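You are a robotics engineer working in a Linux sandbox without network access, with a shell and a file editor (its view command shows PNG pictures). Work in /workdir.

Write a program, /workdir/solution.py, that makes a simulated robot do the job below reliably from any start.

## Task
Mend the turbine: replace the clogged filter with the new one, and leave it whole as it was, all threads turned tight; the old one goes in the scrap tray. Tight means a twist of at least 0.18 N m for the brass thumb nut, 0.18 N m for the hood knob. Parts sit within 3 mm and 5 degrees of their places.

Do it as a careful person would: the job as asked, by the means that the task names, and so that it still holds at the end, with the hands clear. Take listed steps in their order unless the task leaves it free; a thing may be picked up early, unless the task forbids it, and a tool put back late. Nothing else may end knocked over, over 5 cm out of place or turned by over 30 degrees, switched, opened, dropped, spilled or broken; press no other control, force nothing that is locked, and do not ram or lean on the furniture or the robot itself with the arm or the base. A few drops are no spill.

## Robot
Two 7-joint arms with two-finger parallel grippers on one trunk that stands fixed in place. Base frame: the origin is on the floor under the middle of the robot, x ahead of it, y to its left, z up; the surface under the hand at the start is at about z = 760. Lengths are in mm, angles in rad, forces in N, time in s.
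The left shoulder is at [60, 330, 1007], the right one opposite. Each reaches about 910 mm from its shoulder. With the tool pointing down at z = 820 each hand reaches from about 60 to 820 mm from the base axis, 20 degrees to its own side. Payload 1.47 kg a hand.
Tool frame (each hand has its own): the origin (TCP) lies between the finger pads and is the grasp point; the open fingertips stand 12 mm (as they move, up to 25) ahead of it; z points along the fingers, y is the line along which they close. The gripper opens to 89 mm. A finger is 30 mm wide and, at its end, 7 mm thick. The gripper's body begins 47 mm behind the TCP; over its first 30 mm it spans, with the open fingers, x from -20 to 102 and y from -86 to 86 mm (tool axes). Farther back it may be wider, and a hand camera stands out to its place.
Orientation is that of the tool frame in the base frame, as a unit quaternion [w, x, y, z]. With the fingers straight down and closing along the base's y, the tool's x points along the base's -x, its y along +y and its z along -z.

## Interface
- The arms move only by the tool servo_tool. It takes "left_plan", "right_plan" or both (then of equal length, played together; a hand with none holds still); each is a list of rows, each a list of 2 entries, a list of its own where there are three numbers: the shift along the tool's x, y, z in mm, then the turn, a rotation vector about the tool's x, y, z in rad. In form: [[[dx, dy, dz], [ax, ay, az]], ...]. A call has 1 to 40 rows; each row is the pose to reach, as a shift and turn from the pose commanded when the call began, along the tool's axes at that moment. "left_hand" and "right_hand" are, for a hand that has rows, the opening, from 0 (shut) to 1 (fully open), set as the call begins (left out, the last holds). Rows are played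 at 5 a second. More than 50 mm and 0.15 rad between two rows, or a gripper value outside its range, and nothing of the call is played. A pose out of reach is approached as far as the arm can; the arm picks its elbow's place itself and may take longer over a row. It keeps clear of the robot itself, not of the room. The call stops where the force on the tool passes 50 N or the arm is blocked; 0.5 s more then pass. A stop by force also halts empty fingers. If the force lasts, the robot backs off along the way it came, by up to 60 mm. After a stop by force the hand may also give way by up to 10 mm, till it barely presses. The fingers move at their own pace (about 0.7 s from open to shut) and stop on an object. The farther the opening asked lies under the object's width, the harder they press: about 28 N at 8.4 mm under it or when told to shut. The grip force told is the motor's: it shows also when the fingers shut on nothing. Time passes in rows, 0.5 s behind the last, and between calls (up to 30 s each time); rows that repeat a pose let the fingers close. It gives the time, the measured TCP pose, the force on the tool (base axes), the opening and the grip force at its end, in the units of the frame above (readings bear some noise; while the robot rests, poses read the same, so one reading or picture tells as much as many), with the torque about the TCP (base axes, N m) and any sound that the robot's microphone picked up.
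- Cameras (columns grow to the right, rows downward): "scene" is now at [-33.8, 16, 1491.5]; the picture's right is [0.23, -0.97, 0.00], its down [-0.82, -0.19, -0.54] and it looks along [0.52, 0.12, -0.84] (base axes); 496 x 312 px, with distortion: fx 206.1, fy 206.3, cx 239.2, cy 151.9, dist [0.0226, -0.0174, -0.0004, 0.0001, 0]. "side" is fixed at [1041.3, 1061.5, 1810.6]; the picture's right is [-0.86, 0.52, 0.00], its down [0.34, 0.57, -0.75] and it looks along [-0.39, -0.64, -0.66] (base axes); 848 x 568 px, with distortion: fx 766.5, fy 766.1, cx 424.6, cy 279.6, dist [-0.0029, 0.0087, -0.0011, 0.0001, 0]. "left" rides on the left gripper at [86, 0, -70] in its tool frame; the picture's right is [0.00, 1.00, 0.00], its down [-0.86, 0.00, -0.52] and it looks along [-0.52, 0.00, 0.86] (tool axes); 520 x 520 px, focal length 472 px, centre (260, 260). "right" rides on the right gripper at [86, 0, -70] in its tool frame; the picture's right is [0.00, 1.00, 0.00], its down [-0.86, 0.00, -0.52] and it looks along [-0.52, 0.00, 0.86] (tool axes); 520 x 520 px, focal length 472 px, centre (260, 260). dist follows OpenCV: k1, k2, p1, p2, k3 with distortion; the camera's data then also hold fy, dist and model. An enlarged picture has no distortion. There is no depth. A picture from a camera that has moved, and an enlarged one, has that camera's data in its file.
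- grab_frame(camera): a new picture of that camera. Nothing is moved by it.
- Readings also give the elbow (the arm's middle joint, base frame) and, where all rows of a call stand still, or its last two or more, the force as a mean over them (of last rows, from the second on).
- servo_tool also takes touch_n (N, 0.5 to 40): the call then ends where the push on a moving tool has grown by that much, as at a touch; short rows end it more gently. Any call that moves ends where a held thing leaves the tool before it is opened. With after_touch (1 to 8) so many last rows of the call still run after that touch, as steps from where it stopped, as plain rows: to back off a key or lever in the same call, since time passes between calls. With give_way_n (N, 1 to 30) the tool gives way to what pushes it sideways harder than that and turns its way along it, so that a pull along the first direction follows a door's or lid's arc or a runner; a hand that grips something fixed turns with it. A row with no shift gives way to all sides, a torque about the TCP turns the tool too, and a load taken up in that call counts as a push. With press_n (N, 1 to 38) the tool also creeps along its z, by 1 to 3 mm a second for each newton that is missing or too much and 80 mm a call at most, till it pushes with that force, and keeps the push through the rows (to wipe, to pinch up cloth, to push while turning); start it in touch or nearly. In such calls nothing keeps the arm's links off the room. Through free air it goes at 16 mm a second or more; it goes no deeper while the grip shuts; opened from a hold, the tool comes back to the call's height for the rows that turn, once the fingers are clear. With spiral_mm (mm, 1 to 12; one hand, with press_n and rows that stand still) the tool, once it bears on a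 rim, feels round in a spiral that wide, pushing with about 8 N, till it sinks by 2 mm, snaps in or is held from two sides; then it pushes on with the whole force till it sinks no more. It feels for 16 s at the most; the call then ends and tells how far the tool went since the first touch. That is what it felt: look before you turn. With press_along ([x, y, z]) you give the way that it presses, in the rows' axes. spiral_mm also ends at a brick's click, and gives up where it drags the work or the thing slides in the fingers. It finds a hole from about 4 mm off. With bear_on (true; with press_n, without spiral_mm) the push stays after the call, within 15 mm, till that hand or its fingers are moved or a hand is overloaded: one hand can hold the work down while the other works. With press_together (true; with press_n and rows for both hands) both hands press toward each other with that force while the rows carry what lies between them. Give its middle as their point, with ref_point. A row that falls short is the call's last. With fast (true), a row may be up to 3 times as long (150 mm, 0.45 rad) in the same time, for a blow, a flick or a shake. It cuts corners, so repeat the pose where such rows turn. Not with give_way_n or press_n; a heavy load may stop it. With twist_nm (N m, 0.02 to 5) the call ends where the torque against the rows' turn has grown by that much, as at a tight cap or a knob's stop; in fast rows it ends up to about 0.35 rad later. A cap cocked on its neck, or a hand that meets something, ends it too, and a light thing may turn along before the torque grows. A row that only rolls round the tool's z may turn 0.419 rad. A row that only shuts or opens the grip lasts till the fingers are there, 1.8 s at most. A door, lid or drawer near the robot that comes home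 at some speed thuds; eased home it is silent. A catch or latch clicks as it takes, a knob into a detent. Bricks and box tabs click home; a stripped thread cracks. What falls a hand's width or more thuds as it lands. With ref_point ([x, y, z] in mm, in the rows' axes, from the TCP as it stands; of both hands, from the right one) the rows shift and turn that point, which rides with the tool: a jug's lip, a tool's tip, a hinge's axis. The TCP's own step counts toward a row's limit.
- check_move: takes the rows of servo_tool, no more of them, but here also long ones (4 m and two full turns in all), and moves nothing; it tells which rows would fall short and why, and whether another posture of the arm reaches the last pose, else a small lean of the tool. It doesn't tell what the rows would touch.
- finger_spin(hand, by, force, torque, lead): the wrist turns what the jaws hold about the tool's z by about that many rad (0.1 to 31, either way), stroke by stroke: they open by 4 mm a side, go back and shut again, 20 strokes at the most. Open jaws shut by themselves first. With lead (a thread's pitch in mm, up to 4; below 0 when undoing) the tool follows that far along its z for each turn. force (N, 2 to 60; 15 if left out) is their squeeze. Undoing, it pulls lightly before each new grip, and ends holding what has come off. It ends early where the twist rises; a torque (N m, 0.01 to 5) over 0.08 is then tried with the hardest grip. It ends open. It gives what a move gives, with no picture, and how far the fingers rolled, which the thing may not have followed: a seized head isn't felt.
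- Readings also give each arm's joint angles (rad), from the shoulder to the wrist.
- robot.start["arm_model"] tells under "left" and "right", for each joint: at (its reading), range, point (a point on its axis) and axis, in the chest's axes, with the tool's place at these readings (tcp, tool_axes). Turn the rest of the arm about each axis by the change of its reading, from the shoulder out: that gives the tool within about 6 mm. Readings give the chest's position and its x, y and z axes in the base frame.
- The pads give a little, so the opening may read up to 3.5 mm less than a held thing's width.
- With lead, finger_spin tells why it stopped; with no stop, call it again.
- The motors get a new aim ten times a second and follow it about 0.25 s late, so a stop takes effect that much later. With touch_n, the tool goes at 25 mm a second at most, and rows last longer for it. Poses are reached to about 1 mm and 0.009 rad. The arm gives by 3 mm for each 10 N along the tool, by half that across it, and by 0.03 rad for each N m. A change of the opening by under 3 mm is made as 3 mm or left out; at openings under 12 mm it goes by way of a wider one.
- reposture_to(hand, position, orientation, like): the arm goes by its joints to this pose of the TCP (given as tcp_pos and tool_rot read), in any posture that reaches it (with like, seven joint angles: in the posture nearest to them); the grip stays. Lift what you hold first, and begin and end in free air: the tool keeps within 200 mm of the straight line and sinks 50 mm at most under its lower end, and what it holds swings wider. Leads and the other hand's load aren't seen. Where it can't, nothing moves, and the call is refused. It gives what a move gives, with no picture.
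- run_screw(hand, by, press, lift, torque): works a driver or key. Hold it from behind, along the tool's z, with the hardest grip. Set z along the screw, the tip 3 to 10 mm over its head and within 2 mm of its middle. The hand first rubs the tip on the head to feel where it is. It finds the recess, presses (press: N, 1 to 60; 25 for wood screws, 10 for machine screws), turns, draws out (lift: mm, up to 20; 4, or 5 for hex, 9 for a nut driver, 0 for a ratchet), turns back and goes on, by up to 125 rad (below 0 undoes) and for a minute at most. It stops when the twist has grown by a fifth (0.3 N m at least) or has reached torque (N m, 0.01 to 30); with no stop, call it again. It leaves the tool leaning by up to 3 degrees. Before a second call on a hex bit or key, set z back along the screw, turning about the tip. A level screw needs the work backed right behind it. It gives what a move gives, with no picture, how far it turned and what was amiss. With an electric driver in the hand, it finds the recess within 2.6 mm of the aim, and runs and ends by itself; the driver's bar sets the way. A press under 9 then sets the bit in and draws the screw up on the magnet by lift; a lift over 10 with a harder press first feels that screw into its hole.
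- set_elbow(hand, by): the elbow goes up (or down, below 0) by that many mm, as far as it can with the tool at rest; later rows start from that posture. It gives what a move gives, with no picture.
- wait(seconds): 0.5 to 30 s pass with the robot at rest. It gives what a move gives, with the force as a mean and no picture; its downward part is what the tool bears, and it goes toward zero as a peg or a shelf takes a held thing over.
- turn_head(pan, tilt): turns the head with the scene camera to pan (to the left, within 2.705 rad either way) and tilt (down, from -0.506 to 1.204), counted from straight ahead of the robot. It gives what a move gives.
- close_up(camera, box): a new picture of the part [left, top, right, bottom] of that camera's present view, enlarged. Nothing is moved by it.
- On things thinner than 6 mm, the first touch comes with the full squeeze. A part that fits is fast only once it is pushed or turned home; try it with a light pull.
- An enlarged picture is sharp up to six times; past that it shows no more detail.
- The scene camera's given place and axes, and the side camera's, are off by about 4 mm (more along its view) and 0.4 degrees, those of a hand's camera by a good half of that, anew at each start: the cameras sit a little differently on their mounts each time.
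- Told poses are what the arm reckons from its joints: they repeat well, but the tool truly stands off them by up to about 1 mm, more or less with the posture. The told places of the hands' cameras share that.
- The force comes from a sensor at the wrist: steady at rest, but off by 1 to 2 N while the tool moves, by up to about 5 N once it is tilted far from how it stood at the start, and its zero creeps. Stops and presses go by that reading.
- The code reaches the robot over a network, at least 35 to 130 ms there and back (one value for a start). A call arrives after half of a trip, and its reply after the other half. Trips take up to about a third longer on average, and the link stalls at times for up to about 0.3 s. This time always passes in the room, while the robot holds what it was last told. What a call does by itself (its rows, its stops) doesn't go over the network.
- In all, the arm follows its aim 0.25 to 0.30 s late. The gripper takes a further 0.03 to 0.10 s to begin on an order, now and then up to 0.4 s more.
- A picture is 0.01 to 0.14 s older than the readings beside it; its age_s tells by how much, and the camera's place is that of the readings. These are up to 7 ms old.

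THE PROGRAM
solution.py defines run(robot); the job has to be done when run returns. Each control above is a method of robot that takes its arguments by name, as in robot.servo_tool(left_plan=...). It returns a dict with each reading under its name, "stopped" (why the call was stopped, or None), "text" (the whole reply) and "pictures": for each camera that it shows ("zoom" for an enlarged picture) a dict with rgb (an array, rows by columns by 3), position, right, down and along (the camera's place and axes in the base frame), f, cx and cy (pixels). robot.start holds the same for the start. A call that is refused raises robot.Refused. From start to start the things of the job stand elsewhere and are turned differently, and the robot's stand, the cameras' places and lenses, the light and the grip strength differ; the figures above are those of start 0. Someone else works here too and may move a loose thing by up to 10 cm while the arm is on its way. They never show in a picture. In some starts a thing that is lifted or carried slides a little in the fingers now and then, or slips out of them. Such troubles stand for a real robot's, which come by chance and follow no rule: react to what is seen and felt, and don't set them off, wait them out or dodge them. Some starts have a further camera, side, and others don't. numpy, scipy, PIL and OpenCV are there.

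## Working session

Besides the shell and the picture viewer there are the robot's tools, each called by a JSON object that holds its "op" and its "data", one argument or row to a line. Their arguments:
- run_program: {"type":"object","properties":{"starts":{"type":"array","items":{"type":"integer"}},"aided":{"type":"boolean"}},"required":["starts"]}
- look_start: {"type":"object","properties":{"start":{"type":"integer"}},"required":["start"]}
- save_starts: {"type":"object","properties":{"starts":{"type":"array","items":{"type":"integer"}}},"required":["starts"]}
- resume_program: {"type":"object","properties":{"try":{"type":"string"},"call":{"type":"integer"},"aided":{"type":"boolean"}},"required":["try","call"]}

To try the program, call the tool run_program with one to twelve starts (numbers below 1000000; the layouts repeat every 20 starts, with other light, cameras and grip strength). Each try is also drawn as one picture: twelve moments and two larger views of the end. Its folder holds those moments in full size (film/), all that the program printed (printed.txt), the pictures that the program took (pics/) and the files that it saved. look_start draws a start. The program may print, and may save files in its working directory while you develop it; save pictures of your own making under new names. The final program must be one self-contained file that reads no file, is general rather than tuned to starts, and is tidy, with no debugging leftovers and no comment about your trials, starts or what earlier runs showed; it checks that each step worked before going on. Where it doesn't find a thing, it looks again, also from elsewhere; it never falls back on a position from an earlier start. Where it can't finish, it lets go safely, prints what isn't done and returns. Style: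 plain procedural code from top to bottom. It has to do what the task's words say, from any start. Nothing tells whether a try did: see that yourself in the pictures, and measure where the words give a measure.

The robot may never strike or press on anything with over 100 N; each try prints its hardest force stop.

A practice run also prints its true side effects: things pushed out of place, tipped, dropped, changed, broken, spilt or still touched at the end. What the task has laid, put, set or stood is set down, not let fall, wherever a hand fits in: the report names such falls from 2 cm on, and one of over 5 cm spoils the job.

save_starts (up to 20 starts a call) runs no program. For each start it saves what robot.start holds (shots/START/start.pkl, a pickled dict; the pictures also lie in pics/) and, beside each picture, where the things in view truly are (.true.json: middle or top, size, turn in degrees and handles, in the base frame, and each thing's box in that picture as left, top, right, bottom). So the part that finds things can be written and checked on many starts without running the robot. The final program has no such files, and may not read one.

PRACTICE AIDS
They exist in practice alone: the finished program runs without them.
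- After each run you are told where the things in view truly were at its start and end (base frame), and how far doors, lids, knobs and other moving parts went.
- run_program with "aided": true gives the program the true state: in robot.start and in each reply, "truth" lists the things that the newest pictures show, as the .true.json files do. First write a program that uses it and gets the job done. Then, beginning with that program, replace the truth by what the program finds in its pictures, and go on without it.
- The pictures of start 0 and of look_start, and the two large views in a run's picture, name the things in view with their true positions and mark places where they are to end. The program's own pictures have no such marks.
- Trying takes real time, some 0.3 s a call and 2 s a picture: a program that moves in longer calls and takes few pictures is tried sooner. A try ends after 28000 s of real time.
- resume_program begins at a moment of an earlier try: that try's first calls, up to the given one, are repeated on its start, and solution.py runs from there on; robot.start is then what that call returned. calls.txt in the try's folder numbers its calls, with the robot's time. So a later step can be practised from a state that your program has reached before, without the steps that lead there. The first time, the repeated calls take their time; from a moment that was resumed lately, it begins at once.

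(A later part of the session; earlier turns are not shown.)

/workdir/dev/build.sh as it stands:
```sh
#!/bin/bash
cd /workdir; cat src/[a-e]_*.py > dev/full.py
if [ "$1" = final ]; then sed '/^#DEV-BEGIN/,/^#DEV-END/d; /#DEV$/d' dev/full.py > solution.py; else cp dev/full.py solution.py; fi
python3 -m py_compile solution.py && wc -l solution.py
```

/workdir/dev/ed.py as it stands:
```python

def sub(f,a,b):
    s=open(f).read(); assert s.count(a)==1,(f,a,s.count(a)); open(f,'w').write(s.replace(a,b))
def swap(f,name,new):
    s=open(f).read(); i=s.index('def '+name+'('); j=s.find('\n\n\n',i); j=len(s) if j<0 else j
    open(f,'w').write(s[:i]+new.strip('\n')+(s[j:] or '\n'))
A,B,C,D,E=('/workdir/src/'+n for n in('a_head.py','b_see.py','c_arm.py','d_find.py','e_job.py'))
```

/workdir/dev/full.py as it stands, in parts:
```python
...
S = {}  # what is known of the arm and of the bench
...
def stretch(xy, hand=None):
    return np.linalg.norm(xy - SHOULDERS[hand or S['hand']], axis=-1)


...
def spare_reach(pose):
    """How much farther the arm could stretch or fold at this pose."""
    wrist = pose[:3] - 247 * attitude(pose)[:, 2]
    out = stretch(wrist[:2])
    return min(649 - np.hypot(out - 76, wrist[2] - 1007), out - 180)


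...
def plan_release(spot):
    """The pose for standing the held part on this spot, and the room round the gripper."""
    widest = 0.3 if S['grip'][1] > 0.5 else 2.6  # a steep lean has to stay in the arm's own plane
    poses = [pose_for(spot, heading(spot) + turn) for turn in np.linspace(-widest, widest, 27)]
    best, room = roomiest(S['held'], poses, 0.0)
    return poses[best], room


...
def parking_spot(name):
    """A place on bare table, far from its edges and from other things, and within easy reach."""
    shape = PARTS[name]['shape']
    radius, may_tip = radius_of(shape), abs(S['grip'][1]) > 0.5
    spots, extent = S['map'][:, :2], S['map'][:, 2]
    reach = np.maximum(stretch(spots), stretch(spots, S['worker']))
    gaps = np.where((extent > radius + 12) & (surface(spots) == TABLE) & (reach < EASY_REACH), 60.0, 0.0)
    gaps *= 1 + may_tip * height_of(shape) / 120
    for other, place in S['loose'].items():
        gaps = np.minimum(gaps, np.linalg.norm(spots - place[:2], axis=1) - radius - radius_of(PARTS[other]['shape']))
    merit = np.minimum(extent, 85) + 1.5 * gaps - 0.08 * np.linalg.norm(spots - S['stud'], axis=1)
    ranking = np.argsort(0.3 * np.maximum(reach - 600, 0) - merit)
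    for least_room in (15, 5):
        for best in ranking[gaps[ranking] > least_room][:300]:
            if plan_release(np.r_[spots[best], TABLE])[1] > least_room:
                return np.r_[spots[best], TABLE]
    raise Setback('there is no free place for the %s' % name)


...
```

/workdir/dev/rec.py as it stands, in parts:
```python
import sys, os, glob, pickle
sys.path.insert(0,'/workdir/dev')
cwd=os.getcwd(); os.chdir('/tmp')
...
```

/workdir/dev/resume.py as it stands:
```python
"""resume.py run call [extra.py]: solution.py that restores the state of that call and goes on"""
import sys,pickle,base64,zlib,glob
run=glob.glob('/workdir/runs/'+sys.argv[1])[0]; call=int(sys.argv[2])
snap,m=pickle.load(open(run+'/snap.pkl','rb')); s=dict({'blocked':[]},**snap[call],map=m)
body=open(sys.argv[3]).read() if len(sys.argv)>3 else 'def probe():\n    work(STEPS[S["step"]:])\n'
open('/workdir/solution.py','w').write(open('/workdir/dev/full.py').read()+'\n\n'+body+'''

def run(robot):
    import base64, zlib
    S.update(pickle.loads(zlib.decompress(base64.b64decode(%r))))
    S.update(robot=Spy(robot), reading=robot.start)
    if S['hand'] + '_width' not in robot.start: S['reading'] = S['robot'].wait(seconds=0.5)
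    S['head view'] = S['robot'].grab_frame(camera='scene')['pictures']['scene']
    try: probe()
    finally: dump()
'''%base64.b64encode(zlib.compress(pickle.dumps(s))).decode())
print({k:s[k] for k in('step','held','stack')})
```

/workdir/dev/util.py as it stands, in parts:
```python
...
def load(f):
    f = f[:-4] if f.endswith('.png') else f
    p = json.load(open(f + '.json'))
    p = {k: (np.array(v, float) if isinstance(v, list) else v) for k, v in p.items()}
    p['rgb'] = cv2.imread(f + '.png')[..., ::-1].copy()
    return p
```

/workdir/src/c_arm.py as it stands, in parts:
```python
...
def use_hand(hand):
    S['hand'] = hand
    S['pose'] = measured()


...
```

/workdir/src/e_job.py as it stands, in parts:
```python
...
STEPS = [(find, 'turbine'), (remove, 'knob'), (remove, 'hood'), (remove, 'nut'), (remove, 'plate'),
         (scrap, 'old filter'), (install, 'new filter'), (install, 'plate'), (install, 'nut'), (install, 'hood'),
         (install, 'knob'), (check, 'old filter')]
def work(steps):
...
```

```bash
cd /workdir; cat > /tmp/q.py <<'EOF'
INJECT = 0
def probe():
    use_hand('right')
    work(STEPS[S["step"]:])
EOF
wc -l runs/063_start5080/calls.txt; tail -14 runs/063_start5080/calls.txt | cut -c1-150; python3 dev/resume.py 063_start5080 496 /tmp/q.py
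```

```text
504 runs/063_start5080/calls.txt
491 1434.2 s servo_tool
492 1435.3 s servo_tool
493 1437.1 s servo_tool
494 1438.3 s servo_tool
495 1441.0 s servo_tool
496 1441.1 s grab_frame
497 1443.1 s servo_tool
498 1443.2 s close_up
499 1445.3 s servo_tool
500 1446.3 s servo_tool
501 1447.4 s servo_tool
502 1448.4 s servo_tool
503 1449.2 s servo_tool
504 1450.1 s servo_tool
{'step': 10, 'held': None, 'stack': ['new filter', 'plate', 'nut', 'hood']}
```

{"op": "resume_program", "data": {
  "try": "063_start5080",
  "call": 496
}}

```text
start 5080: the program ran to its end; ended at 1708 s after 65 calls; force stops 0; side effects: none; picture: runs/064_start5080/film.png
truly, at the start (base frame, mm): new filter middle [409.0, 217.0, 782.0], turned 162.0 degrees; filter hood middle [425.0, 70.0, 884.0], turned -90.0 degrees; hood knob middle [425.0, 70.0, 942.0], turned -90.0 degrees; scrap tray top [440.0, -120.0, 764.0], turned -90.0 degrees; rack pole middle [584.0, 268.0, 874.0], turned -152.0 degrees; spray turbine middle [425.0, 77.0, 851.0], turned -90.0 degrees; rack pole middle [598.0, 92.0, 874.0], turned 161.0 degrees; spray turbine leaflet middle [419.0, 480.0, 893.0], turned -90.0 degrees; scrap tray middle [440.0, -120.0, 772.0], turned -90.0 degrees
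truly, at the end (base frame, mm): new filter middle [425.0, 70.0, 861.0], turned -70.0 degrees; filter hood middle [425.0, 70.0, 884.0], turned -47.0 degrees; hood knob middle [425.0, 70.0, 942.0], turned 98.0 degrees; clogged filter middle [434.0, -139.0, 786.0], turned -90.0 degrees; scrap tray top [440.0, -120.0, 764.0], turned -90.0 degrees; spray turbine leaflet middle [419.0, 480.0, 893.0], turned -90.0 degrees
Setback: the arm had wound itself up
Done.
```

```bash
cd /workdir; grep -v "   tilt " runs/064_start5080/log.txt | cut -c1-230 | head -24;  grep -v "   tilt " runs/064_start5080/log.txt | cut -c1-230 | tail -5
```

```text
   #498 1442s servo  [448.6, -259.5, 882.5] j 2.3 2.1 -1.5 2.9 2.0 1.3 -1.2 F [0.5, -0.5, 0.5] Tz 0.04 w 88.9  
   #499 1443s servo  [448.6, -259.5, 882.5] j 2.3 2.1 -1.5 2.9 2.0 1.3 -1.2 F [0.5, -0.6, 0.4] Tz 0.05 w 88.9  
   #500 1444s servo  [448.6, -259.5, 882.5] j 2.3 2.1 -1.5 2.9 2.0 1.3 -1.2 F [0.4, -0.6, 0.4] Tz 0.06 w 88.9  
   #501 1445s servo  [448.6, -259.5, 882.5] j 2.3 2.1 -1.5 2.9 2.0 1.3 -1.2 F [0.6, -0.5, 0.5] Tz 0.04 w 88.9  
#502 1450s SETBACK the arm had wound itself up
   #503 1450s servo  [433.7, -262.4, 1179.7] j 0.1 -0.3 0.1 1.7 0.0 1.7 -0.0 F [0.6, -0.2, 0.5] Tz 0.0 w 88.9  
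   #504 1452s servo {'touch_n': 8.0} [433.8, -262.3, 1204.7] j 0.1 -0.2 0.1 1.6 0.0 1.8 -0.0 F [0.8, -0.3, 0.4] Tz -0.02 w 88.9  
   #505 1453s servo  [433.7, -262.4, 1204.6] j 0.1 -0.2 0.1 1.6 0.0 1.8 -0.0 F [0.7, -0.4, 0.4] Tz -0.02 w 88.9  
   #506 1457s servo  [426.4, 69.8, 1044.7] j 0.4 0.2 0.5 1.5 -0.1 1.4 0.1 F [0.6, -0.4, 0.4] Tz 0.0 w 88.9  
#507 1457s case case pic 507 [426.46  69.9    0.  ] support 0.6 
   #508 1459s servo  [427.0, 70.0, 995.1] j 0.4 0.3 0.5 1.7 -0.1 1.2 0.1 F [0.7, -0.6, 0.5] Tz -0.01 w 88.9  
#509 1459s tip tip pic 509 [425.87  69.95 942.  ] support 0.6 
#510 1459s watch old filter pic 510 [ 434.27 -142.6   786.5     0.      0.  ] support 0.73 
#510 1459s NOTICED old filter [ 443.22 -118.73  786.62    0.      0.34] [ 434.27 -142.6   786.5     0.      0.  ]
   #511 1461s servo  [427.1, 69.9, 995.0] j 0.4 0.3 0.5 1.7 -0.1 1.2 0.1 F [0.7, -0.5, 0.5] Tz -0.01 w 88.9  
   #512 1465s servo  [435.1, -240.2, 999.9] j 0.2 -0.3 0.1 2.3 0.0 1.2 -2.3 F [0.9, -0.2, 0.4] Tz 0.0 w 88.9  
#513 1465s far knob pic 513 [ 477.88 -270.25  774.6     1.57   -3.33] support 0.65 
#513 1465s other old filter pic 513 [ 435.01 -139.87  786.5     0.      0.  ] support 0.73 
   #514 1475s servo {'touch_n': 10.0} [477.6, -269.9, 828.2] j 0.1 0.1 -0.0 2.4 0.0 0.7 -2.4 F [0.9, -0.5, 0.6] Tz 0.01 w 88.9  
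#515 1475s near knob pic 515 [ 480.47 -270.25  774.6     1.57   -0.17] support 0.54 
#515 1475s grip pose knob [ 473.41 -269.03  792.75   -0.17   -0.05   -0.3 ] (array([ 1.48, -0.  , 19.46]), np.float64(1.8707963267948964)) room 37.03
   #516 1477s servo  [477.7, -269.9, 828.5] j 0.1 0.1 -0.0 2.4 0.0 0.7 -2.4 F [0.8, -0.6, 0.6] Tz 0.01 w 43.1  
   #517 1483s servo {'touch_n': 10.0} [473.4, -268.6, 828.7] j 0.1 -0.0 0.0 2.7 -0.3 0.3 0.6 F [0.7, -0.4, 0.8] Tz 0.01 w 43.1  
   #518 1486s servo {'touch_n': 4.0} [473.4, -268.5, 793.1] j 0.1 0.1 0.0 2.6 -0.6 0.1 0.8 F [0.5, -0.3, 0.6] Tz 0.01 w 43.1  
   #557 1701s servo  [426.0, 69.7, 994.9] j 1.1 0.2 -0.3 1.7 0.1 1.2 -0.0 F [0.7, -0.3, 1.0] Tz 0.0 w 88.9  
#558 1701s top knob pic 558 [425.72  69.84 933.94] support 0.69 
   #559 1706s servo  [271.3, -518.6, 1201.0] j 0.5 -0.8 -0.6 1.8 -0.5 2.0 0.6 F [0.7, -0.5, 0.9] Tz 0.0 w 88.9  
#560 1706s scrapped old filter pic 560 [ 434.15 -142.3   786.5     0.      0.  ] support 0.72 
   #561 1708s servo  [270.3, -521.2, 1199.4] j 0.5 -0.8 -0.6 1.8 -0.5 2.0 0.6 F [0.8, -0.2, 0.8] Tz 0.0 w 88.9  
```

```bash
cd /workdir; python3 - <<'EOF'
import sys; sys.path.insert(0,'/workdir/dev')
from ed import *
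sub(E,"""    ranking = np.argsort(0.3 * np.maximum(reach - 600, 0) - merit)
""","""    cramp = np.maximum(490 - stretch(spots), 0) * (S['grip'][1] > 0.5)  # a steep lean folds the arm up
    ranking = np.argsort(0.3 * np.maximum(reach - 600, 0) + 0.7 * cramp - merit)
""")
EOF
dev/build.sh
cat > /tmp/t.py <<'EOF'
import sys,pickle,os,time,numpy as np
os.chdir('/tmp'); sys.path.insert(0,'/workdir/dev')
import full as F
S=F.S
snap,m=pickle.load(open('/workdir/runs/063_start5080/snap.pkl','rb'))
S.update(snap[488],map=m); t=time.time(); s=F.parking_spot('knob'); p,r=F.plan_release(s); print(s,p,r,F.stretch(s[:2]),F.spare_reach(p),time.time()-t)
EOF
python3 /tmp/t.py; grep -n "^INJECT" solution.py
```

```text
1472 solution.py
[311.22 183.98 760.  ] [300.7  162.45 786.22   1.12   1.08  -0.53] 26.241022163280658 572.0871855757578 137.9110792999333 0.03906536102294922
70:INJECT = 4; DEV = {}
```

{"op": "run_program", "data": {
  "starts": [5080,5082,5084,5092,5093,5094,5095,5096,5097,5098,5099,5100]
}}

```text
start 5080: the program ran to its end; ended at 1535 s after 465 calls; force stops 0; side effects: none; picture: runs/065_start5080/film.png
truly, at the start (base frame, mm): new filter middle [409.0, 217.0, 782.0], turned 162.0 degrees; filter hood middle [425.0, 70.0, 884.0], turned -90.0 degrees; hood knob middle [425.0, 70.0, 942.0], turned -90.0 degrees; scrap tray top [440.0, -120.0, 764.0], turned -90.0 degrees; rack pole middle [584.0, 268.0, 874.0], turned -152.0 degrees; spray turbine middle [425.0, 77.0, 851.0], turned -90.0 degrees; rack pole middle [598.0, 92.0, 874.0], turned 161.0 degrees; spray turbine leaflet middle [419.0, 480.0, 893.0], turned -90.0 degrees; scrap tray middle [440.0, -120.0, 772.0], turned -90.0 degrees
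truly, at the end (base frame, mm): new filter middle [425.0, 70.0, 861.0], turned -70.0 degrees; filter hood middle [425.0, 70.0, 884.0], turned -46.0 degrees; hood knob middle [425.0, 70.0, 942.0], turned -104.0 degrees; clogged filter middle [442.0, -120.0, 786.0], turned -86.0 degrees; scrap tray top [440.0, -120.0, 764.0], turned -90.0 degrees; spray turbine leaflet middle [419.0, 480.0, 893.0], turned -90.0 degrees
Setback: the hood slipped from the fingers
Setback: the nut slipped from the fingers
Setback: the plate slipped from the fingers
Setback: the knob slipped from the fingers
Done.

start 5082: the program ran to its end; ended at 1464 s after 426 calls; force stops 0; side effects: none; picture: runs/065_start5082/film.png
truly, at the start (base frame, mm): new filter middle [412.0, 164.0, 782.0], turned 92.0 degrees; filter hood middle [525.0, 70.0, 884.0], turned -90.0 degrees; hood knob middle [525.0, 70.0, 942.0], turned -90.0 degrees; scrap tray top [540.0, -120.0, 764.0], turned -90.0 degrees; spray turbine middle [525.0, 77.0, 851.0], turned -90.0 degrees; spray turbine leaflet middle [485.0, 427.0, 893.0], turned -88.0 degrees
truly, at the end (base frame, mm): new filter middle [525.0, 70.0, 861.0], turned 21.0 degrees; filter hood middle [525.0, 69.0, 884.0], turned -46.0 degrees; hood knob middle [525.0, 70.0, 942.0], turned 77.0 degrees; clogged filter middle [541.0, -119.0, 786.0], turned -73.0 degrees; scrap tray top [540.0, -120.0, 764.0], turned -90.0 degrees; spray turbine leaflet middle [485.0, 427.0, 893.0], turned -88.0 degrees
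Setback: the hood slipped from the fingers
Setback: the hood slipped from the fingers
Setback: the knob slipped from the fingers
Done.

start 5084: the program ran to its end; ended at 1350 s after 305 calls; force stops 0; side effects: st plate on the floor; picture: runs/065_start5084/film.png
truly, at the start (base frame, mm): new filter middle [452.0, 84.0, 782.0], turned -172.0 degrees; filter hood middle [575.0, 70.0, 884.0], turned -90.0 degrees; hood knob middle [575.0, 70.0, 942.0], turned -90.0 degrees; scrap tray top [590.0, -120.0, 764.0], turned -90.0 degrees; spray turbine middle [575.0, 77.0, 851.0], turned -90.0 degrees
truly, at the end (base frame, mm): new filter middle [451.0, 84.0, 782.0], turned -174.0 degrees; filter plate middle [344.0, 138.0, 7.0], turned -161.0 degrees; filter hood middle [462.0, -170.0, 809.0], turned -118.0 degrees; brass thumb nut middle [450.0, 191.0, 766.0], turned -88.0 degrees; hood knob middle [463.0, -50.0, 768.0], turned 92.0 degrees; clogged filter middle [576.0, 70.0, 861.0], turned -90.0 degrees; scrap tray top [590.0, -120.0, 764.0], turned -90.0 degrees
Setback: the hood slipped from the fingers
Setback: the nut slipped from the fingers
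Setback: the plate slipped from the fingers
Setback: neither hand can find and reach the plate
Not done: remove the plate, scrap the old filter, install the new filter, install the plate, install the nut, install the hood, install the knob, check the old filter

start 5092: the program ran to its end; ended at 1381 s after 421 calls; force stops 0; side effects: none; picture: runs/065_start5092/film.png
truly, at the start (base frame, mm): new filter middle [406.0, 54.0, 782.0], turned -3.0 degrees; filter hood middle [525.0, 20.0, 884.0], turned -90.0 degrees; hood knob middle [525.0, 20.0, 942.0], turned -90.0 degrees; scrap tray top [540.0, -170.0, 764.0], turned -90.0 degrees
truly, at the end (base frame, mm): new filter middle [526.0, 20.0, 861.0], turned 22.0 degrees; filter hood middle [525.0, 20.0, 884.0], turned -90.0 degrees; hood knob middle [664.0, 164.0, 775.0], turned 81.0 degrees; clogged filter middle [539.0, -170.0, 786.0], turned -74.0 degrees; scrap tray top [540.0, -170.0, 764.0], turned -90.0 degrees; spray turbine leaflet middle [491.0, 440.0, 893.0], turned -90.0 degrees
Setback: the nut slipped from the fingers
Setback: the nut slipped from the fingers
Setback: the knob slipped from the fingers
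Setback: neither hand can find and reach the knob
Not done: install the knob, check the old filter

start 5093: the program ran to its end; ended at 1066 s after 243 calls; force stops 0; side effects: st knob on the floor; picture: runs/065_start5093/film.png
truly, at the start (base frame, mm): new filter middle [453.0, 220.0, 782.0], turned 178.0 degrees; filter hood middle [475.0, 70.0, 884.0], turned -90.0 degrees; hood knob middle [475.0, 70.0, 942.0], turned -90.0 degrees; scrap tray top [490.0, -120.0, 764.0], turned -90.0 degrees; spray turbine middle [475.0, 77.0, 851.0], turned -90.0 degrees; scrap tray middle [490.0, -120.0, 772.0], turned -90.0 degrees; rack pole middle [648.0, 93.0, 874.0], turned 161.0 degrees
truly, at the end (base frame, mm): new filter middle [453.0, 220.0, 782.0], turned 178.0 degrees; filter hood middle [475.0, 70.0, 884.0], turned -90.0 degrees; hood knob middle [26.0, 751.0, 8.0], turned -77.0 degrees; scrap tray top [490.0, -120.0, 764.0], turned -90.0 degrees; spray turbine leaflet middle [476.0, 481.0, 893.0], turned -94.0 degrees
Setback: the knob slipped from the fingers
Setback: neither hand can find and reach the knob
Not done: remove the knob, remove the hood, remove the nut, remove the plate, scrap the old filter, install the new filter, install the plate, install the nut, install the hood, install the knob, check the old filter

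start 5094: the program ran to its end; ended at 1375 s after 400 calls; force stops 0; side effects: none; picture: runs/065_start5094/film.png
truly, at the start (base frame, mm): new filter middle [400.0, 72.0, 782.0], turned -37.0 degrees; filter hood middle [525.0, -30.0, 884.0], turned -90.0 degrees; hood knob middle [525.0, -30.0, 942.0], turned -90.0 degrees; scrap tray top [540.0, -220.0, 764.0], turned -90.0 degrees; spray turbine middle [525.0, -23.0, 851.0], turned -90.0 degrees; scrap tray middle [540.0, -220.0, 772.0], turned -90.0 degrees
truly, at the end (base frame, mm): new filter middle [526.0, -30.0, 861.0], turned -21.0 degrees; filter hood middle [526.0, -30.0, 884.0], turned -87.0 degrees; hood knob middle [525.0, -30.0, 942.0], turned 74.0 degrees; clogged filter middle [542.0, -219.0, 786.0], turned -64.0 degrees; scrap tray top [540.0, -220.0, 764.0], turned -90.0 degrees
Setback: the nut slipped from the fingers
Setback: the plate slipped from the fingers
Setback: the hood slipped from the fingers
Setback: the knob slipped from the fingers
Done.

start 5095: the program ran to its end; ended at 1301 s after 365 calls; force stops 0; side effects: none; picture: runs/065_start5095/film.png
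truly, at the start (base frame, mm): new filter middle [504.0, 37.0, 782.0], turned 19.0 degrees; filter hood middle [625.0, -80.0, 884.0], turned -90.0 degrees; hood knob middle [625.0, -80.0, 942.0], turned -90.0 degrees; scrap tray top [640.0, -270.0, 764.0], turned -90.0 degrees
truly, at the end (base frame, mm): new filter middle [625.0, -80.0, 861.0], turned -55.0 degrees; filter hood middle [626.0, -80.0, 884.0], turned -90.0 degrees; hood knob middle [625.0, -80.0, 942.0], turned -76.0 degrees; clogged filter middle [640.0, -271.0, 786.0], turned -62.0 degrees; scrap tray top [640.0, -270.0, 764.0], turned -90.0 degrees
Setback: the nut slipped from the fingers
Setback: the new filter slipped from the fingers
Done.

start 5096: the program ran to its end; ended at 886 s after 212 calls; force stops 0; side effects: st knob on the floor; picture: runs/065_start5096/film.png
truly, at the start (base frame, mm): new filter middle [506.0, -10.0, 782.0], turned -23.0 degrees; filter hood middle [625.0, -30.0, 884.0], turned -90.0 degrees; hood knob middle [625.0, -30.0, 942.0], turned -90.0 degrees; scrap tray top [640.0, -220.0, 764.0], turned -90.0 degrees; spray turbine leaflet middle [607.0, 351.0, 893.0], turned -82.0 degrees
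truly, at the end (base frame, mm): new filter middle [506.0, -10.0, 782.0], turned -23.0 degrees; filter hood middle [624.0, -30.0, 884.0], turned -13.0 degrees; hood knob middle [578.0, -215.0, 8.0], turned -9.0 degrees; scrap tray top [640.0, -220.0, 764.0], turned -90.0 degrees
Setback: the knob slipped from the fingers
Setback: neither hand can find and reach the knob
Not done: remove the knob, remove the hood, remove the nut, remove the plate, scrap the old filter, install the new filter, install the plate, install the nut, install the hood, install the knob, check the old filter

start 5097: the program ran to its end; ended at 359 s after 102 calls; force stops 0; side effects: none; picture: runs/065_start5097/film.png
truly, at the start (base frame, mm): new filter middle [462.0, 116.0, 782.0], turned -114.0 degrees; filter hood middle [525.0, -30.0, 884.0], turned -90.0 degrees; hood knob middle [525.0, -30.0, 942.0], turned -90.0 degrees; scrap tray top [540.0, -220.0, 764.0], turned -90.0 degrees; spray turbine middle [525.0, -23.0, 851.0], turned -90.0 degrees
truly, at the end (base frame, mm): new filter middle [462.0, 116.0, 782.0], turned -114.0 degrees; filter hood middle [525.0, -30.0, 884.0], turned -90.0 degrees; hood knob middle [670.0, -3.0, 769.0], turned -102.0 degrees; scrap tray top [540.0, -220.0, 764.0], turned -90.0 degrees; spray turbine leaflet middle [495.0, 381.0, 893.0], turned -90.0 degrees
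Setback: the knob slipped from the fingers
Setback: neither hand can find and reach the knob
Not done: remove the knob, remove the hood, remove the nut, remove the plate, scrap the old filter, install the new filter, install the plate, install the nut, install the hood, install the knob, check the old filter

start 5098: the program ran to its end; ended at 1412 s after 428 calls; force stops 0; side effects: none; picture: runs/065_start5098/film.png
truly, at the start (base frame, mm): new filter middle [447.0, 224.0, 782.0], turned -1.0 degrees; filter hood middle [575.0, 120.0, 884.0], turned -90.0 degrees; hood knob middle [575.0, 120.0, 942.0], turned -90.0 degrees; scrap tray top [590.0, -70.0, 764.0], turned -90.0 degrees
truly, at the end (base frame, mm): new filter middle [575.0, 120.0, 861.0], turned -9.0 degrees; filter hood middle [575.0, 119.0, 884.0], turned -42.0 degrees; hood knob middle [575.0, 120.0, 942.0], turned 172.0 degrees; clogged filter middle [592.0, -69.0, 786.0], turned -128.0 degrees; scrap tray top [590.0, -70.0, 764.0], turned -90.0 degrees
Setback: the new filter slipped from the fingers
Setback: the plate slipped from the fingers
Setback: the hood slipped from the fingers
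Setback: the knob slipped from the fingers
Done.

start 5099: the program ran to its end; ended at 1429 s after 405 calls; force stops 0; side effects: none; picture: runs/065_start5099/film.png
truly, at the start (base frame, mm): new filter middle [408.0, 113.0, 782.0], turned 32.0 degrees; filter hood middle [525.0, 70.0, 884.0], turned -90.0 degrees; hood knob middle [525.0, 70.0, 942.0], turned -90.0 degrees; scrap tray top [540.0, -120.0, 764.0], turned -90.0 degrees; spray turbine middle [525.0, 77.0, 851.0], turned -90.0 degrees
truly, at the end (base frame, mm): new filter middle [524.0, 71.0, 861.0], turned 67.0 degrees; filter hood middle [525.0, 70.0, 884.0], turned -90.0 degrees; hood knob middle [524.0, 70.0, 942.0], turned 117.0 degrees; clogged filter middle [543.0, -119.0, 786.0], turned -72.0 degrees; scrap tray top [540.0, -120.0, 764.0], turned -90.0 degrees; spray turbine leaflet middle [487.0, 423.0, 893.0], turned -96.0 degrees
Setback: the knob slipped from the fingers
Setback: the old filter slipped from the fingers
Setback: the nut slipped from the fingers
Setback: the knob slipped from the fingers
Done.

start 5100: the program ran to its end; ended at 1410 s after 412 calls; force stops 0; side effects: none; picture: runs/065_start5100/film.png
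truly, at the start (base frame, mm): new filter middle [409.0, 217.0, 782.0], turned 162.0 degrees; filter hood middle [425.0, 70.0, 884.0], turned -90.0 degrees; hood knob middle [425.0, 70.0, 942.0], turned -90.0 degrees; scrap tray top [440.0, -120.0, 764.0], turned -90.0 degrees; rack pole middle [584.0, 268.0, 874.0], turned -152.0 degrees; spray turbine middle [425.0, 77.0, 851.0], turned -90.0 degrees; rack pole middle [598.0, 92.0, 874.0], turned 161.0 degrees; spray turbine leaflet middle [419.0, 480.0, 893.0], turned -90.0 degrees
truly, at the end (base frame, mm): new filter middle [425.0, 70.0, 861.0], turned -73.0 degrees; filter hood middle [425.0, 70.0, 884.0], turned -93.0 degrees; hood knob middle [425.0, 70.0, 942.0], turned -57.0 degrees; clogged filter middle [439.0, -120.0, 786.0], turned -86.0 degrees; scrap tray top [440.0, -120.0, 764.0], turned -90.0 degrees; spray turbine leaflet middle [419.0, 480.0, 893.0], turned -90.0 degrees
Setback: the new filter slipped from the fingers
Setback: the nut slipped from the fingers
Setback: the hood slipped from the fingers
Done.
```

```bash
cd /workdir; python3 - <<'EOF'
import glob,re
n=0
for d in sorted(glob.glob('/workdir/runs/0*_start*')):
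    try: L=open(d+'/log.txt').read().split('\n')
    except: 
        continue
    if any('INJECTED' in l for l in L): continue
    if not any('survey' in l for l in L): continue
    n+=1
    L=[l for l in L if '   tilt ' not in l]
    for i,l in enumerate(L):
        if 'slipped' in l:
            print(d.split('/')[-1], l[:70]); 
            for k in (2,1): print('       ',L[i-k][:210])
print(n)
EOF
grep -l "slipped" runs/059_*/printed.txt
```

```text
023_start41 #88 519s SETBACK the nut slipped from the fingers
           #87 511s servo {'touch_n': 8.0} [524.6, 69.5, 980.3] j7 -2.78 F [0.2, -0.2, -0.6] Tz -0.01 w 27.8  
           #88 519s servo  [430.8, -34.8, 856.6] j7 1.58 F [0.4, -0.1, 0.3] Tz 0.0 w 0.0 stopped in row 37 (right hand): the held thing left the tool; the commanded pose is now the measured one 
023_start43 #113 562s SETBACK the plate slipped from the fingers
           #112 562s servo  [488.4, -521.4, 797.7] j7 -0.05 F [-0.4, -0.1, -0.4] Tz 0.02 w 22.7  
           #113 562s servo {'touch_n': 3.0} [489.1, -521.0, 800.2] j7 -0.05 F [-0.3, 0.0, -0.7] Tz 0.02 w 0.0 stopped in row 1 (right hand): the held thing left the tool; the commanded pose is now the measured one 
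023_start53 #194 684s SETBACK the nut slipped from the fingers
           #193 682s servo  [358.5, 182.2, 786.4] j7 -1.02 F [0.2, 0.4, 0.3] Tz 0.0 w 28.1  
           #194 684s servo  [358.9, 181.9, 816.6] j7 -1.04 F [0.5, 0.3, -0.3] Tz 0.0 w 0.0 stopped in row 4 (right hand): the held thing left the tool; the commanded pose is now the measured one 
024_start43 #242 959s SETBACK the hood slipped from the fingers
           #241 957s servo  [616.0, -433.0, 900.1] j7 0.59 F [-0.7, -0.6, -1.3] Tz 0.01 w 39.2  
           #242 959s servo  [600.8, -297.7, 975.8] j7 0.39 F [-0.8, -0.9, -0.1] Tz 0.02 w 0.0 stopped in row 7 (right hand): the held thing left the tool; the commanded pose is now the measured one 
037_start64 #171 658s SETBACK the plate slipped from the fingers
           #170 656s servo  [574.4, 69.9, 912.7] j7 0.05 F [0.1, 0.1, -0.7] Tz 0.0 w 23.6  
           #171 658s servo {'touch_n': 10.0} [574.1, 70.4, 926.3] j7 0.05 F [-0.1, -0.2, -1.7] Tz 0.0 w 7.8 stopped in row 5 (left hand): the held thing left the tool; the commanded pose is now the measured one 
040_start100 #70 300s SETBACK the hood slipped from the fingers
           #69 292s servo {'touch_n': 10.0} [425.6, 71.5, 1064.2] j -1.3 -0.6 1.7 1.4 0.6 1.6 -0.4 F [-0.4, -0.4, -0.8] Tz 0.0 w 39.0  
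           #70 300s servo  [487.5, -353.2, 888.1] j -1.7 -1.0 1.4 2.2 1.0 1.3 1.8 F [-0.5, 0.0, 0.1] Tz 0.01 w 0.0 stopped in row 37 (right hand): the held thing left the tool; the commanded pose is now the measured on
040_start100 #114 588s SETBACK the plate slipped from the fingers
           #113 584s servo  [425.7, 71.8, 912.9] j -1.6 -0.4 2.4 1.8 0.3 1.1 -0.2 F [0.8, -1.3, 0.8] Tz 0.01 w 23.0  
           #114 588s servo {'touch_n': 10.0} [424.7, 72.1, 969.0] j -1.6 -0.3 2.3 1.7 0.3 1.2 -0.2 F [-0.3, -0.3, 0.3] Tz 0.0 w 0.0 stopped in row 15 (right hand): the held thing left the tool; the commanded pose is no
040_start102 #241 1028s SETBACK the hood slipped from the fingers
           #240 1028s servo  [581.1, -364.7, 888.6] j 0.1 0.3 -0.2 1.9 0.1 0.9 2.4 F [-0.2, -0.4, -0.3] Tz -0.02 w 40.0  
           #241 1028s servo  [581.1, -364.7, 888.7] j 0.1 0.3 -0.2 1.9 0.1 0.9 2.4 F [-0.4, -0.2, -0.3] Tz -0.02 w 0.0 stopped in row 1 (right hand): the held thing left the tool; the commanded pose is now the measured
040_start104 #205 708s SETBACK the nut slipped from the fingers
           #204 707s servo  [460.6, -174.5, 786.3] j 0.7 0.8 0.3 1.4 -0.3 1.0 0.2 F [-0.1, 0.8, 0.7] Tz 0.0 w 26.8  
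           #205 708s servo  [460.7, -174.8, 805.0] j 0.7 0.8 0.3 1.4 -0.3 1.0 0.2 F [-0.6, 1.0, 0.5] Tz 0.0 w 0.0 stopped in row 2 (left hand): the held thing left the tool; the commanded pose is now the measured one 
044_start112 #112 568s SETBACK the plate slipped from the fingers
           #111 566s servo  [527.0, 19.5, 913.3] j 0.2 0.5 0.6 1.6 -0.3 1.1 0.2 F [-1.2, 1.1, 1.4] Tz 0.0 w 23.9  
           #112 568s servo {'touch_n': 10.0} [526.6, 19.9, 934.6] j 0.2 0.5 0.6 1.6 -0.3 1.2 0.2 F [-0.3, 0.5, -1.6] Tz 0.0 w 5.6 stopped in row 7 (right hand): the held thing left the tool; the commanded pose is now t
044_start113 #52 261s SETBACK the knob slipped from the fingers
           #51 254s servo {'touch_n': 10.0} [475.7, 70.4, 981.0] j 0.1 0.5 0.8 1.5 -0.3 1.3 -3.0 F [0.1, -0.2, -0.1] Tz 0.0 w 28.8  
           #52 261s servo  [379.5, -210.2, 804.5] j -0.1 -0.1 0.5 2.7 0.1 0.6 -0.7 F [0.1, 0.0, -0.3] Tz -0.01 w 0.0 stopped in row 28 (right hand): the held thing left the tool; the commanded pose is now the measured 
044_start114 #258 1014s SETBACK the hood slipped from the fingers
           #257 1011s servo  [567.6, -367.2, 888.4] j 0.2 0.2 -0.2 2.0 0.1 0.9 1.0 F [0.6, 0.1, -0.7] Tz 0.0 w 40.0  
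           #258 1014s servo  [412.5, -265.0, 896.8] j 0.3 -0.3 -0.1 2.5 -0.0 0.9 0.6 F [0.7, -0.1, 0.1] Tz 0.0 w 0.0 stopped in row 11 (right hand): the held thing left the tool; the commanded pose is now the measured 
044_start115 #216 780s SETBACK the nut slipped from the fingers
           #215 778s servo  [557.2, -500.5, 804.9] j -0.1 0.4 -0.2 2.0 0.1 0.7 1.7 F [-0.9, 0.4, -0.8] Tz 0.01 w 26.8  
           #216 780s servo  [509.6, -462.8, 804.1] j -0.2 0.3 -0.1 2.2 0.1 0.6 1.2 F [-0.9, 0.7, -0.6] Tz 0.0 w 0.0 stopped in row 6 (right hand): the held thing left the tool; the commanded pose is now the measured on
044_start115 #234 811s SETBACK the nut slipped from the fingers
           #233 809s servo  [525.5, -486.2, 803.9] j -0.2 0.3 -0.1 2.2 0.1 0.7 -0.1 F [-0.7, 0.7, -0.8] Tz 0.01 w 28.1  
           #234 811s servo  [498.0, -391.0, 804.8] j -0.1 0.2 -0.0 2.3 -0.0 0.6 -0.4 F [-0.6, 0.8, -0.3] Tz 0.01 w 0.0 stopped in row 6 (right hand): the held thing left the tool; the commanded pose is now the measured
044_start119 #70 297s SETBACK the hood slipped from the fingers
           #69 291s servo {'touch_n': 10.0} [524.1, 70.5, 1064.0] j 0.5 0.6 0.4 1.0 -0.2 1.6 0.1 F [0.0, -0.1, -1.0] Tz -0.01 w 39.7  
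           #70 297s servo  [566.4, -267.2, 886.9] j -0.0 0.2 0.1 2.0 -0.0 0.9 -1.0 F [0.0, -0.4, -0.2] Tz -0.01 w 19.8 stopped in row 31 (right hand): the held thing left the tool; the commanded pose is now the measure
044_start119 #208 769s SETBACK the nut slipped from the fingers
           #207 766s servo  [470.1, -350.9, 804.9] j -0.5 0.1 0.5 2.5 -0.1 0.6 0.1 F [0.1, 0.4, -0.1] Tz -0.01 w 28.2  
           #208 769s servo  [398.6, -266.2, 807.7] j -0.4 -0.1 0.6 2.7 0.1 0.6 -0.6 F [0.3, 0.2, 0.8] Tz 0.0 w 0.0 stopped in row 7 (right hand): the held thing left the tool; the commanded pose is now the measured one
044_start120 #98 548s SETBACK the nut slipped from the fingers
           #97 541s servo {'touch_n': 10.0} [423.4, 68.7, 981.6] j 0.2 0.3 0.7 1.7 -0.2 1.2 -1.4 F [0.1, 0.0, -1.3] Tz 0.01 w 27.5  
           #98 548s servo  [298.0, -227.9, 808.2] j -0.0 -0.5 0.6 3.0 0.4 0.6 1.0 F [-0.1, 0.1, -0.8] Tz 0.01 w 0.0 stopped in row 29 (right hand): the held thing left the tool; the commanded pose is now the measured o
044_start122 #98 535s SETBACK the nut slipped from the fingers
           #97 530s servo {'touch_n': 10.0} [526.1, 69.6, 981.5] j 0.4 0.5 0.5 1.3 -0.3 1.3 -1.4 F [-0.6, -0.1, -1.0] Tz 0.0 w 27.3  
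           #98 535s servo  [413.5, -149.4, 805.5] j 0.3 0.1 0.2 2.5 -0.0 0.6 0.5 F [-0.5, 0.1, -0.5] Tz 0.0 w 0.0 stopped in row 23 (right hand): the held thing left the tool; the commanded pose is now the measured one
048_start133 #111 546s SETBACK the plate slipped from the fingers
           #110 545s servo  [473.7, 69.0, 912.9] j 0.1 0.5 0.8 1.7 -0.4 1.1 0.2 F [0.6, -0.8, -0.1] Tz 0.0 w 23.6  
           #111 546s servo {'touch_n': 10.0} [473.7, 68.6, 928.3] j 0.1 0.5 0.8 1.6 -0.4 1.1 0.2 F [0.6, -0.9, -1.7] Tz -0.02 w 5.6 stopped in row 6 (right hand): the held thing left the tool; the commanded pose is now
048_start135 #70 297s SETBACK the hood slipped from the fingers
           #69 290s servo {'touch_n': 10.0} [624.7, -79.0, 1064.1] j 0.3 0.6 0.2 1.0 -0.1 1.6 0.0 F [-0.4, -0.1, -0.8] Tz 0.01 w 38.8  
           #70 297s servo  [620.2, -528.6, 887.5] j -0.2 0.5 -0.2 1.6 0.1 1.0 -0.1 F [-0.4, -0.4, 0.0] Tz 0.0 w 0.0 stopped in row 34 (right hand): the held thing left the tool; the commanded pose is now the measured o
048_start140 #112 576s SETBACK the plate slipped from the fingers
           #111 569s servo {'touch_n': 10.0} [425.7, 70.7, 983.3] j -1.8 -0.3 2.5 1.7 0.2 1.2 -0.1 F [0.1, 0.0, -0.4] Tz 0.0 w 23.6  
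           #112 576s servo  [374.7, -434.1, 806.4] j -2.4 0.3 2.0 2.7 -0.5 0.6 0.3 F [0.0, -0.2, -0.2] Tz -0.01 w 0.0 stopped in row 36 (right hand): the held thing left the tool; the commanded pose is now the measured
048_start140 #239 997s SETBACK the hood slipped from the fingers
           #238 995s servo  [482.7, -361.7, 887.7] j -0.3 -0.0 0.3 2.3 0.0 0.9 2.6 F [0.4, 0.0, -0.8] Tz -0.01 w 39.2  
           #239 997s servo  [346.4, -330.3, 887.5] j -0.2 -0.6 0.2 2.8 0.1 0.9 1.7 F [0.6, 0.1, 0.1] Tz -0.01 w 0.0 stopped in row 9 (right hand): the held thing left the tool; the commanded pose is now the measured on
048_start141 #135 635s SETBACK the old filter slipped from the fingers
           #134 632s servo {'touch_n': 10.0} [526.3, 68.8, 1012.1] j 0.5 0.5 0.4 1.2 -0.2 1.4 0.1 F [-0.1, 0.0, -0.6] Tz 0.0 w 55.1  
           #135 635s servo  [543.3, -119.2, 862.0] j 0.2 0.3 0.2 2.0 -0.1 0.9 0.1 F [0.1, 0.1, -0.2] Tz 0.01 w 0.0 stopped in row 14 (right hand): the held thing left the tool; the commanded pose is now the measured on
048_start142 #206 727s SETBACK the nut slipped from the fingers
           #205 725s servo  [486.4, -338.1, 804.3] j -0.1 0.1 0.0 2.4 -0.0 0.6 2.0 F [-0.3, -0.3, -0.7] Tz 0.01 w 26.5  
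           #206 727s servo  [406.2, -299.0, 804.3] j -0.0 -0.1 0.1 2.7 0.0 0.5 1.3 F [-0.3, 0.0, 0.2] Tz 0.01 w 0.0 stopped in row 7 (right hand): the held thing left the tool; the commanded pose is now the measured on
048_start157 #130 608s SETBACK the old filter slipped from the fingers
           #129 604s servo  [524.5, -30.2, 897.2] j -0.3 0.6 1.1 1.8 -0.6 1.1 0.4 F [0.3, -0.6, -0.3] Tz 0.0 w 55.2  
           #130 608s servo {'touch_n': 10.0} [524.7, -30.2, 980.9] j -0.3 0.5 1.1 1.6 -0.5 1.3 0.3 F [0.6, -0.2, 0.3] Tz 0.0 w 0.0 stopped in row 22 (right hand): the held thing left the tool; the commanded pose is now
053_start5003 #112 580s SETBACK the plate slipped from the fingers
           #111 576s servo {'touch_n': 10.0} [575.6, -77.3, 982.5] j 0.2 0.4 0.4 1.5 -0.1 1.3 0.1 F [-0.6, 0.0, -0.2] Tz -0.01 w 23.5  
           #112 580s servo  [461.0, -263.7, 807.0] j -0.1 0.1 0.2 2.5 -0.0 0.6 0.0 F [-0.6, -0.2, 0.1] Tz -0.01 w 0.0 stopped in row 16 (right hand): the held thing left the tool; the commanded pose is now the measured
053_start5003 #208 764s SETBACK the nut slipped from the fingers
           #207 762s servo  [497.8, -502.7, 804.9] j -0.3 0.3 -0.1 2.2 0.0 0.6 0.2 F [-0.2, -0.1, -0.5] Tz -0.02 w 26.5  
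           #208 764s servo  [461.7, -414.4, 804.8] j -0.3 0.1 0.1 2.5 -0.0 0.6 -0.3 F [-0.4, -0.3, 0.3] Tz 0.0 w 0.0 stopped in row 7 (right hand): the held thing left the tool; the commanded pose is now the measured o
053_start5045 #93 505s SETBACK the nut slipped from the fingers
           #92 503s servo {'touch_n': 5.0} [475.1, -30.6, 948.5] j 0.1 0.2 0.6 1.9 -0.1 1.1 -2.7 F [-0.3, -0.1, -0.5] Tz -0.01 w 26.3  
           #93 505s servo {'touch_n': 10.0} [474.1, -30.4, 960.9] j 0.0 0.2 0.6 1.9 -0.1 1.1 -2.7 F [0.0, -0.1, -0.3] Tz -0.04 w 5.6 stopped in row 5 (right hand): the held thing left the tool; the commanded pose is no
053_start5045 #270 1030s SETBACK the hood slipped from the fingers
           #269 1028s servo  [500.9, -466.5, 888.4] j -0.2 0.1 -0.1 2.2 0.0 0.9 0.2 F [-0.2, -0.2, -1.0] Tz 0.0 w 38.4  
           #270 1030s servo  [485.4, -362.8, 888.2] j -0.1 -0.0 0.0 2.3 -0.0 0.8 0.2 F [-0.2, -0.2, -0.3] Tz 0.0 w 0.0 stopped in row 7 (right hand): the held thing left the tool; the commanded pose is now the measured
053_start5062 #97 542s SETBACK the nut slipped from the fingers
           #96 540s servo {'touch_n': 5.0} [524.4, 69.8, 942.5] j 0.4 0.6 0.5 1.4 -0.3 1.2 -1.3 F [0.1, -0.5, -0.5] Tz -0.02 w 26.7  
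           #97 542s servo {'touch_n': 10.0} [525.1, 69.7, 967.0] j 0.4 0.5 0.5 1.4 -0.3 1.3 -1.4 F [-0.6, -1.1, 3.1] Tz -0.01 w 0.0 stopped in row 7 (right hand): the held thing left the tool; the commanded pose is now
053_start5062 #137 656s SETBACK the plate slipped from the fingers
           #136 648s servo {'touch_n': 10.0} [523.9, 69.8, 982.6] j 0.3 0.6 0.6 1.3 -0.3 1.4 0.2 F [0.3, -0.5, -0.1] Tz -0.02 w 23.9  
           #137 656s servo  [562.6, -402.1, 807.0] j -0.3 0.4 0.1 2.1 -0.1 0.7 0.6 F [0.1, -0.5, 0.1] Tz -0.01 w 0.0 stopped in row 40 (right hand): the held thing left the tool; the commanded pose is now the measured 
054_start164 #72 289s SETBACK the hood slipped from the fingers
           #71 286s servo  [575.3, 70.3, 944.6] j 0.3 0.4 0.2 1.6 -0.1 1.2 0.1 F [0.2, -0.1, 0.1] Tz -0.02 w 39.6  
           #72 289s servo {'touch_n': 10.0} [574.8, 70.6, 986.3] j 0.3 0.4 0.3 1.5 -0.1 1.3 0.1 F [0.0, -0.1, 0.1] Tz -0.01 w 4.0 stopped in row 11 (left hand): the held thing left the tool; the commanded pose is now t
054_start164 #143 641s SETBACK the plate slipped from the fingers
           #142 638s servo  [574.9, 70.1, 912.9] j 0.3 0.4 0.2 1.7 -0.1 1.1 0.1 F [0.0, 0.2, 0.0] Tz -0.01 w 23.6  
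           #143 641s servo {'touch_n': 10.0} [574.9, 70.1, 974.5] j 0.3 0.4 0.3 1.6 -0.1 1.2 0.1 F [-0.2, -0.1, -0.3] Tz -0.02 w 0.0 stopped in row 16 (left hand): the held thing left the tool; the commanded pose is no
054_start167 #121 576s SETBACK the plate slipped from the fingers
           #120 574s servo  [525.9, -79.3, 912.9] j 0.1 0.3 0.5 1.9 -0.1 1.0 0.1 F [1.4, -1.2, 1.0] Tz 0.01 w 23.7  
           #121 576s servo {'touch_n': 10.0} [525.8, -79.7, 948.9] j 0.0 0.2 0.5 1.8 -0.1 1.1 0.1 F [0.5, 0.4, -0.2] Tz 0.01 w 5.8 stopped in row 11 (right hand): the held thing left the tool; the commanded pose is now
055_start181 #100 525s SETBACK the nut slipped from the fingers
           #99 521s servo {'touch_n': 10.0} [524.8, 70.9, 981.2] j 0.2 0.6 0.7 1.3 -0.4 1.4 -2.8 F [-0.1, -0.1, -0.7] Tz -0.01 w 26.7  
           #100 525s servo  [417.6, -37.8, 838.9] j 0.2 0.2 0.5 2.2 -0.2 0.7 -1.1 F [0.2, -0.1, 0.3] Tz -0.01 w 0.0 stopped in row 17 (right hand): the held thing left the tool; the commanded pose is now the measured o
055_start183 #53 258s SETBACK the knob slipped from the fingers
           #52 253s servo {'touch_n': 10.0} [574.5, -80.4, 981.1] j -0.0 0.4 0.6 1.6 -0.2 1.3 -2.7 F [-0.1, 0.0, 0.0] Tz -0.01 w 28.8  
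           #53 258s servo  [464.4, -267.9, 805.1] j -0.1 0.1 0.3 2.5 -0.0 0.6 -0.9 F [0.0, -0.1, 0.4] Tz 0.0 w 0.0 stopped in row 22 (right hand): the held thing left the tool; the commanded pose is now the measured on
055_start183 #102 520s SETBACK the nut slipped from the fingers
           #101 511s servo {'touch_n': 10.0} [575.4, -79.4, 980.6] j -0.1 0.4 0.7 1.5 -0.3 1.3 -3.0 F [-0.1, 0.3, -0.2] Tz 0.0 w 26.5  
           #102 520s servo  [599.5, -401.6, 808.2] j -0.2 0.5 0.0 1.9 -0.0 0.8 0.6 F [-0.4, 0.3, 0.4] Tz 0.01 w 0.0 stopped in row 39 (right hand): the held thing left the tool; the commanded pose is now the measured o
055_start183 #207 711s SETBACK the plate slipped from the fingers
           #206 710s servo  [607.5, -479.9, 807.3] j -0.1 0.5 -0.1 1.8 0.1 0.8 0.5 F [-0.4, 0.2, -0.1] Tz 0.0 w 23.7  
           #207 711s servo  [618.7, -468.0, 934.3] j -0.1 0.4 -0.1 1.6 0.1 1.1 0.5 F [-0.4, 0.5, 2.3] Tz 0.01 w 0.0 stopped in row 6 (right hand): the held thing left the tool; the commanded pose is now the measured on
055_start185 #53 255s SETBACK the knob slipped from the fingers
           #52 249s servo {'touch_n': 10.0} [475.7, -29.8, 980.6] j 0.2 0.2 0.5 1.8 -0.1 1.2 -2.8 F [-0.3, -0.7, -0.4] Tz -0.01 w 28.9  
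           #53 255s servo  [362.3, -273.7, 804.0] j -0.2 -0.2 0.4 2.8 0.2 0.5 -0.6 F [-0.5, -0.4, -0.5] Tz -0.01 w 0.0 stopped in row 26 (right hand): the held thing left the tool; the commanded pose is now the measure
055_start185 #107 580s SETBACK the nut slipped from the fingers
           #106 575s servo {'touch_n': 10.0} [474.4, -30.7, 981.1] j 0.2 0.1 0.5 1.8 -0.1 1.2 -1.4 F [-0.5, -0.3, -0.7] Tz -0.01 w 27.5  
           #107 580s servo  [385.1, -264.0, 817.5] j -0.1 -0.2 0.3 2.7 0.1 0.6 -0.2 F [-0.6, -0.5, 0.1] Tz -0.02 w 0.0 stopped in row 21 (right hand): the held thing left the tool; the commanded pose is now the measure
055_start196 #205 704s SETBACK the plate slipped from the fingers
           #204 701s servo  [622.2, -535.9, 807.6] j -0.3 0.6 -0.1 1.7 0.1 0.9 -0.0 F [0.0, 0.0, -0.4] Tz 0.0 w 23.6  
           #205 704s servo  [500.9, -414.9, 810.7] j -0.2 0.2 -0.0 2.3 -0.0 0.6 -0.1 F [0.2, 0.0, -0.1] Tz -0.01 w 0.0 stopped in row 12 (right hand): the held thing left the tool; the commanded pose is now the measure
100
runs/059_start206/printed.txt
runs/059_start210/printed.txt
```

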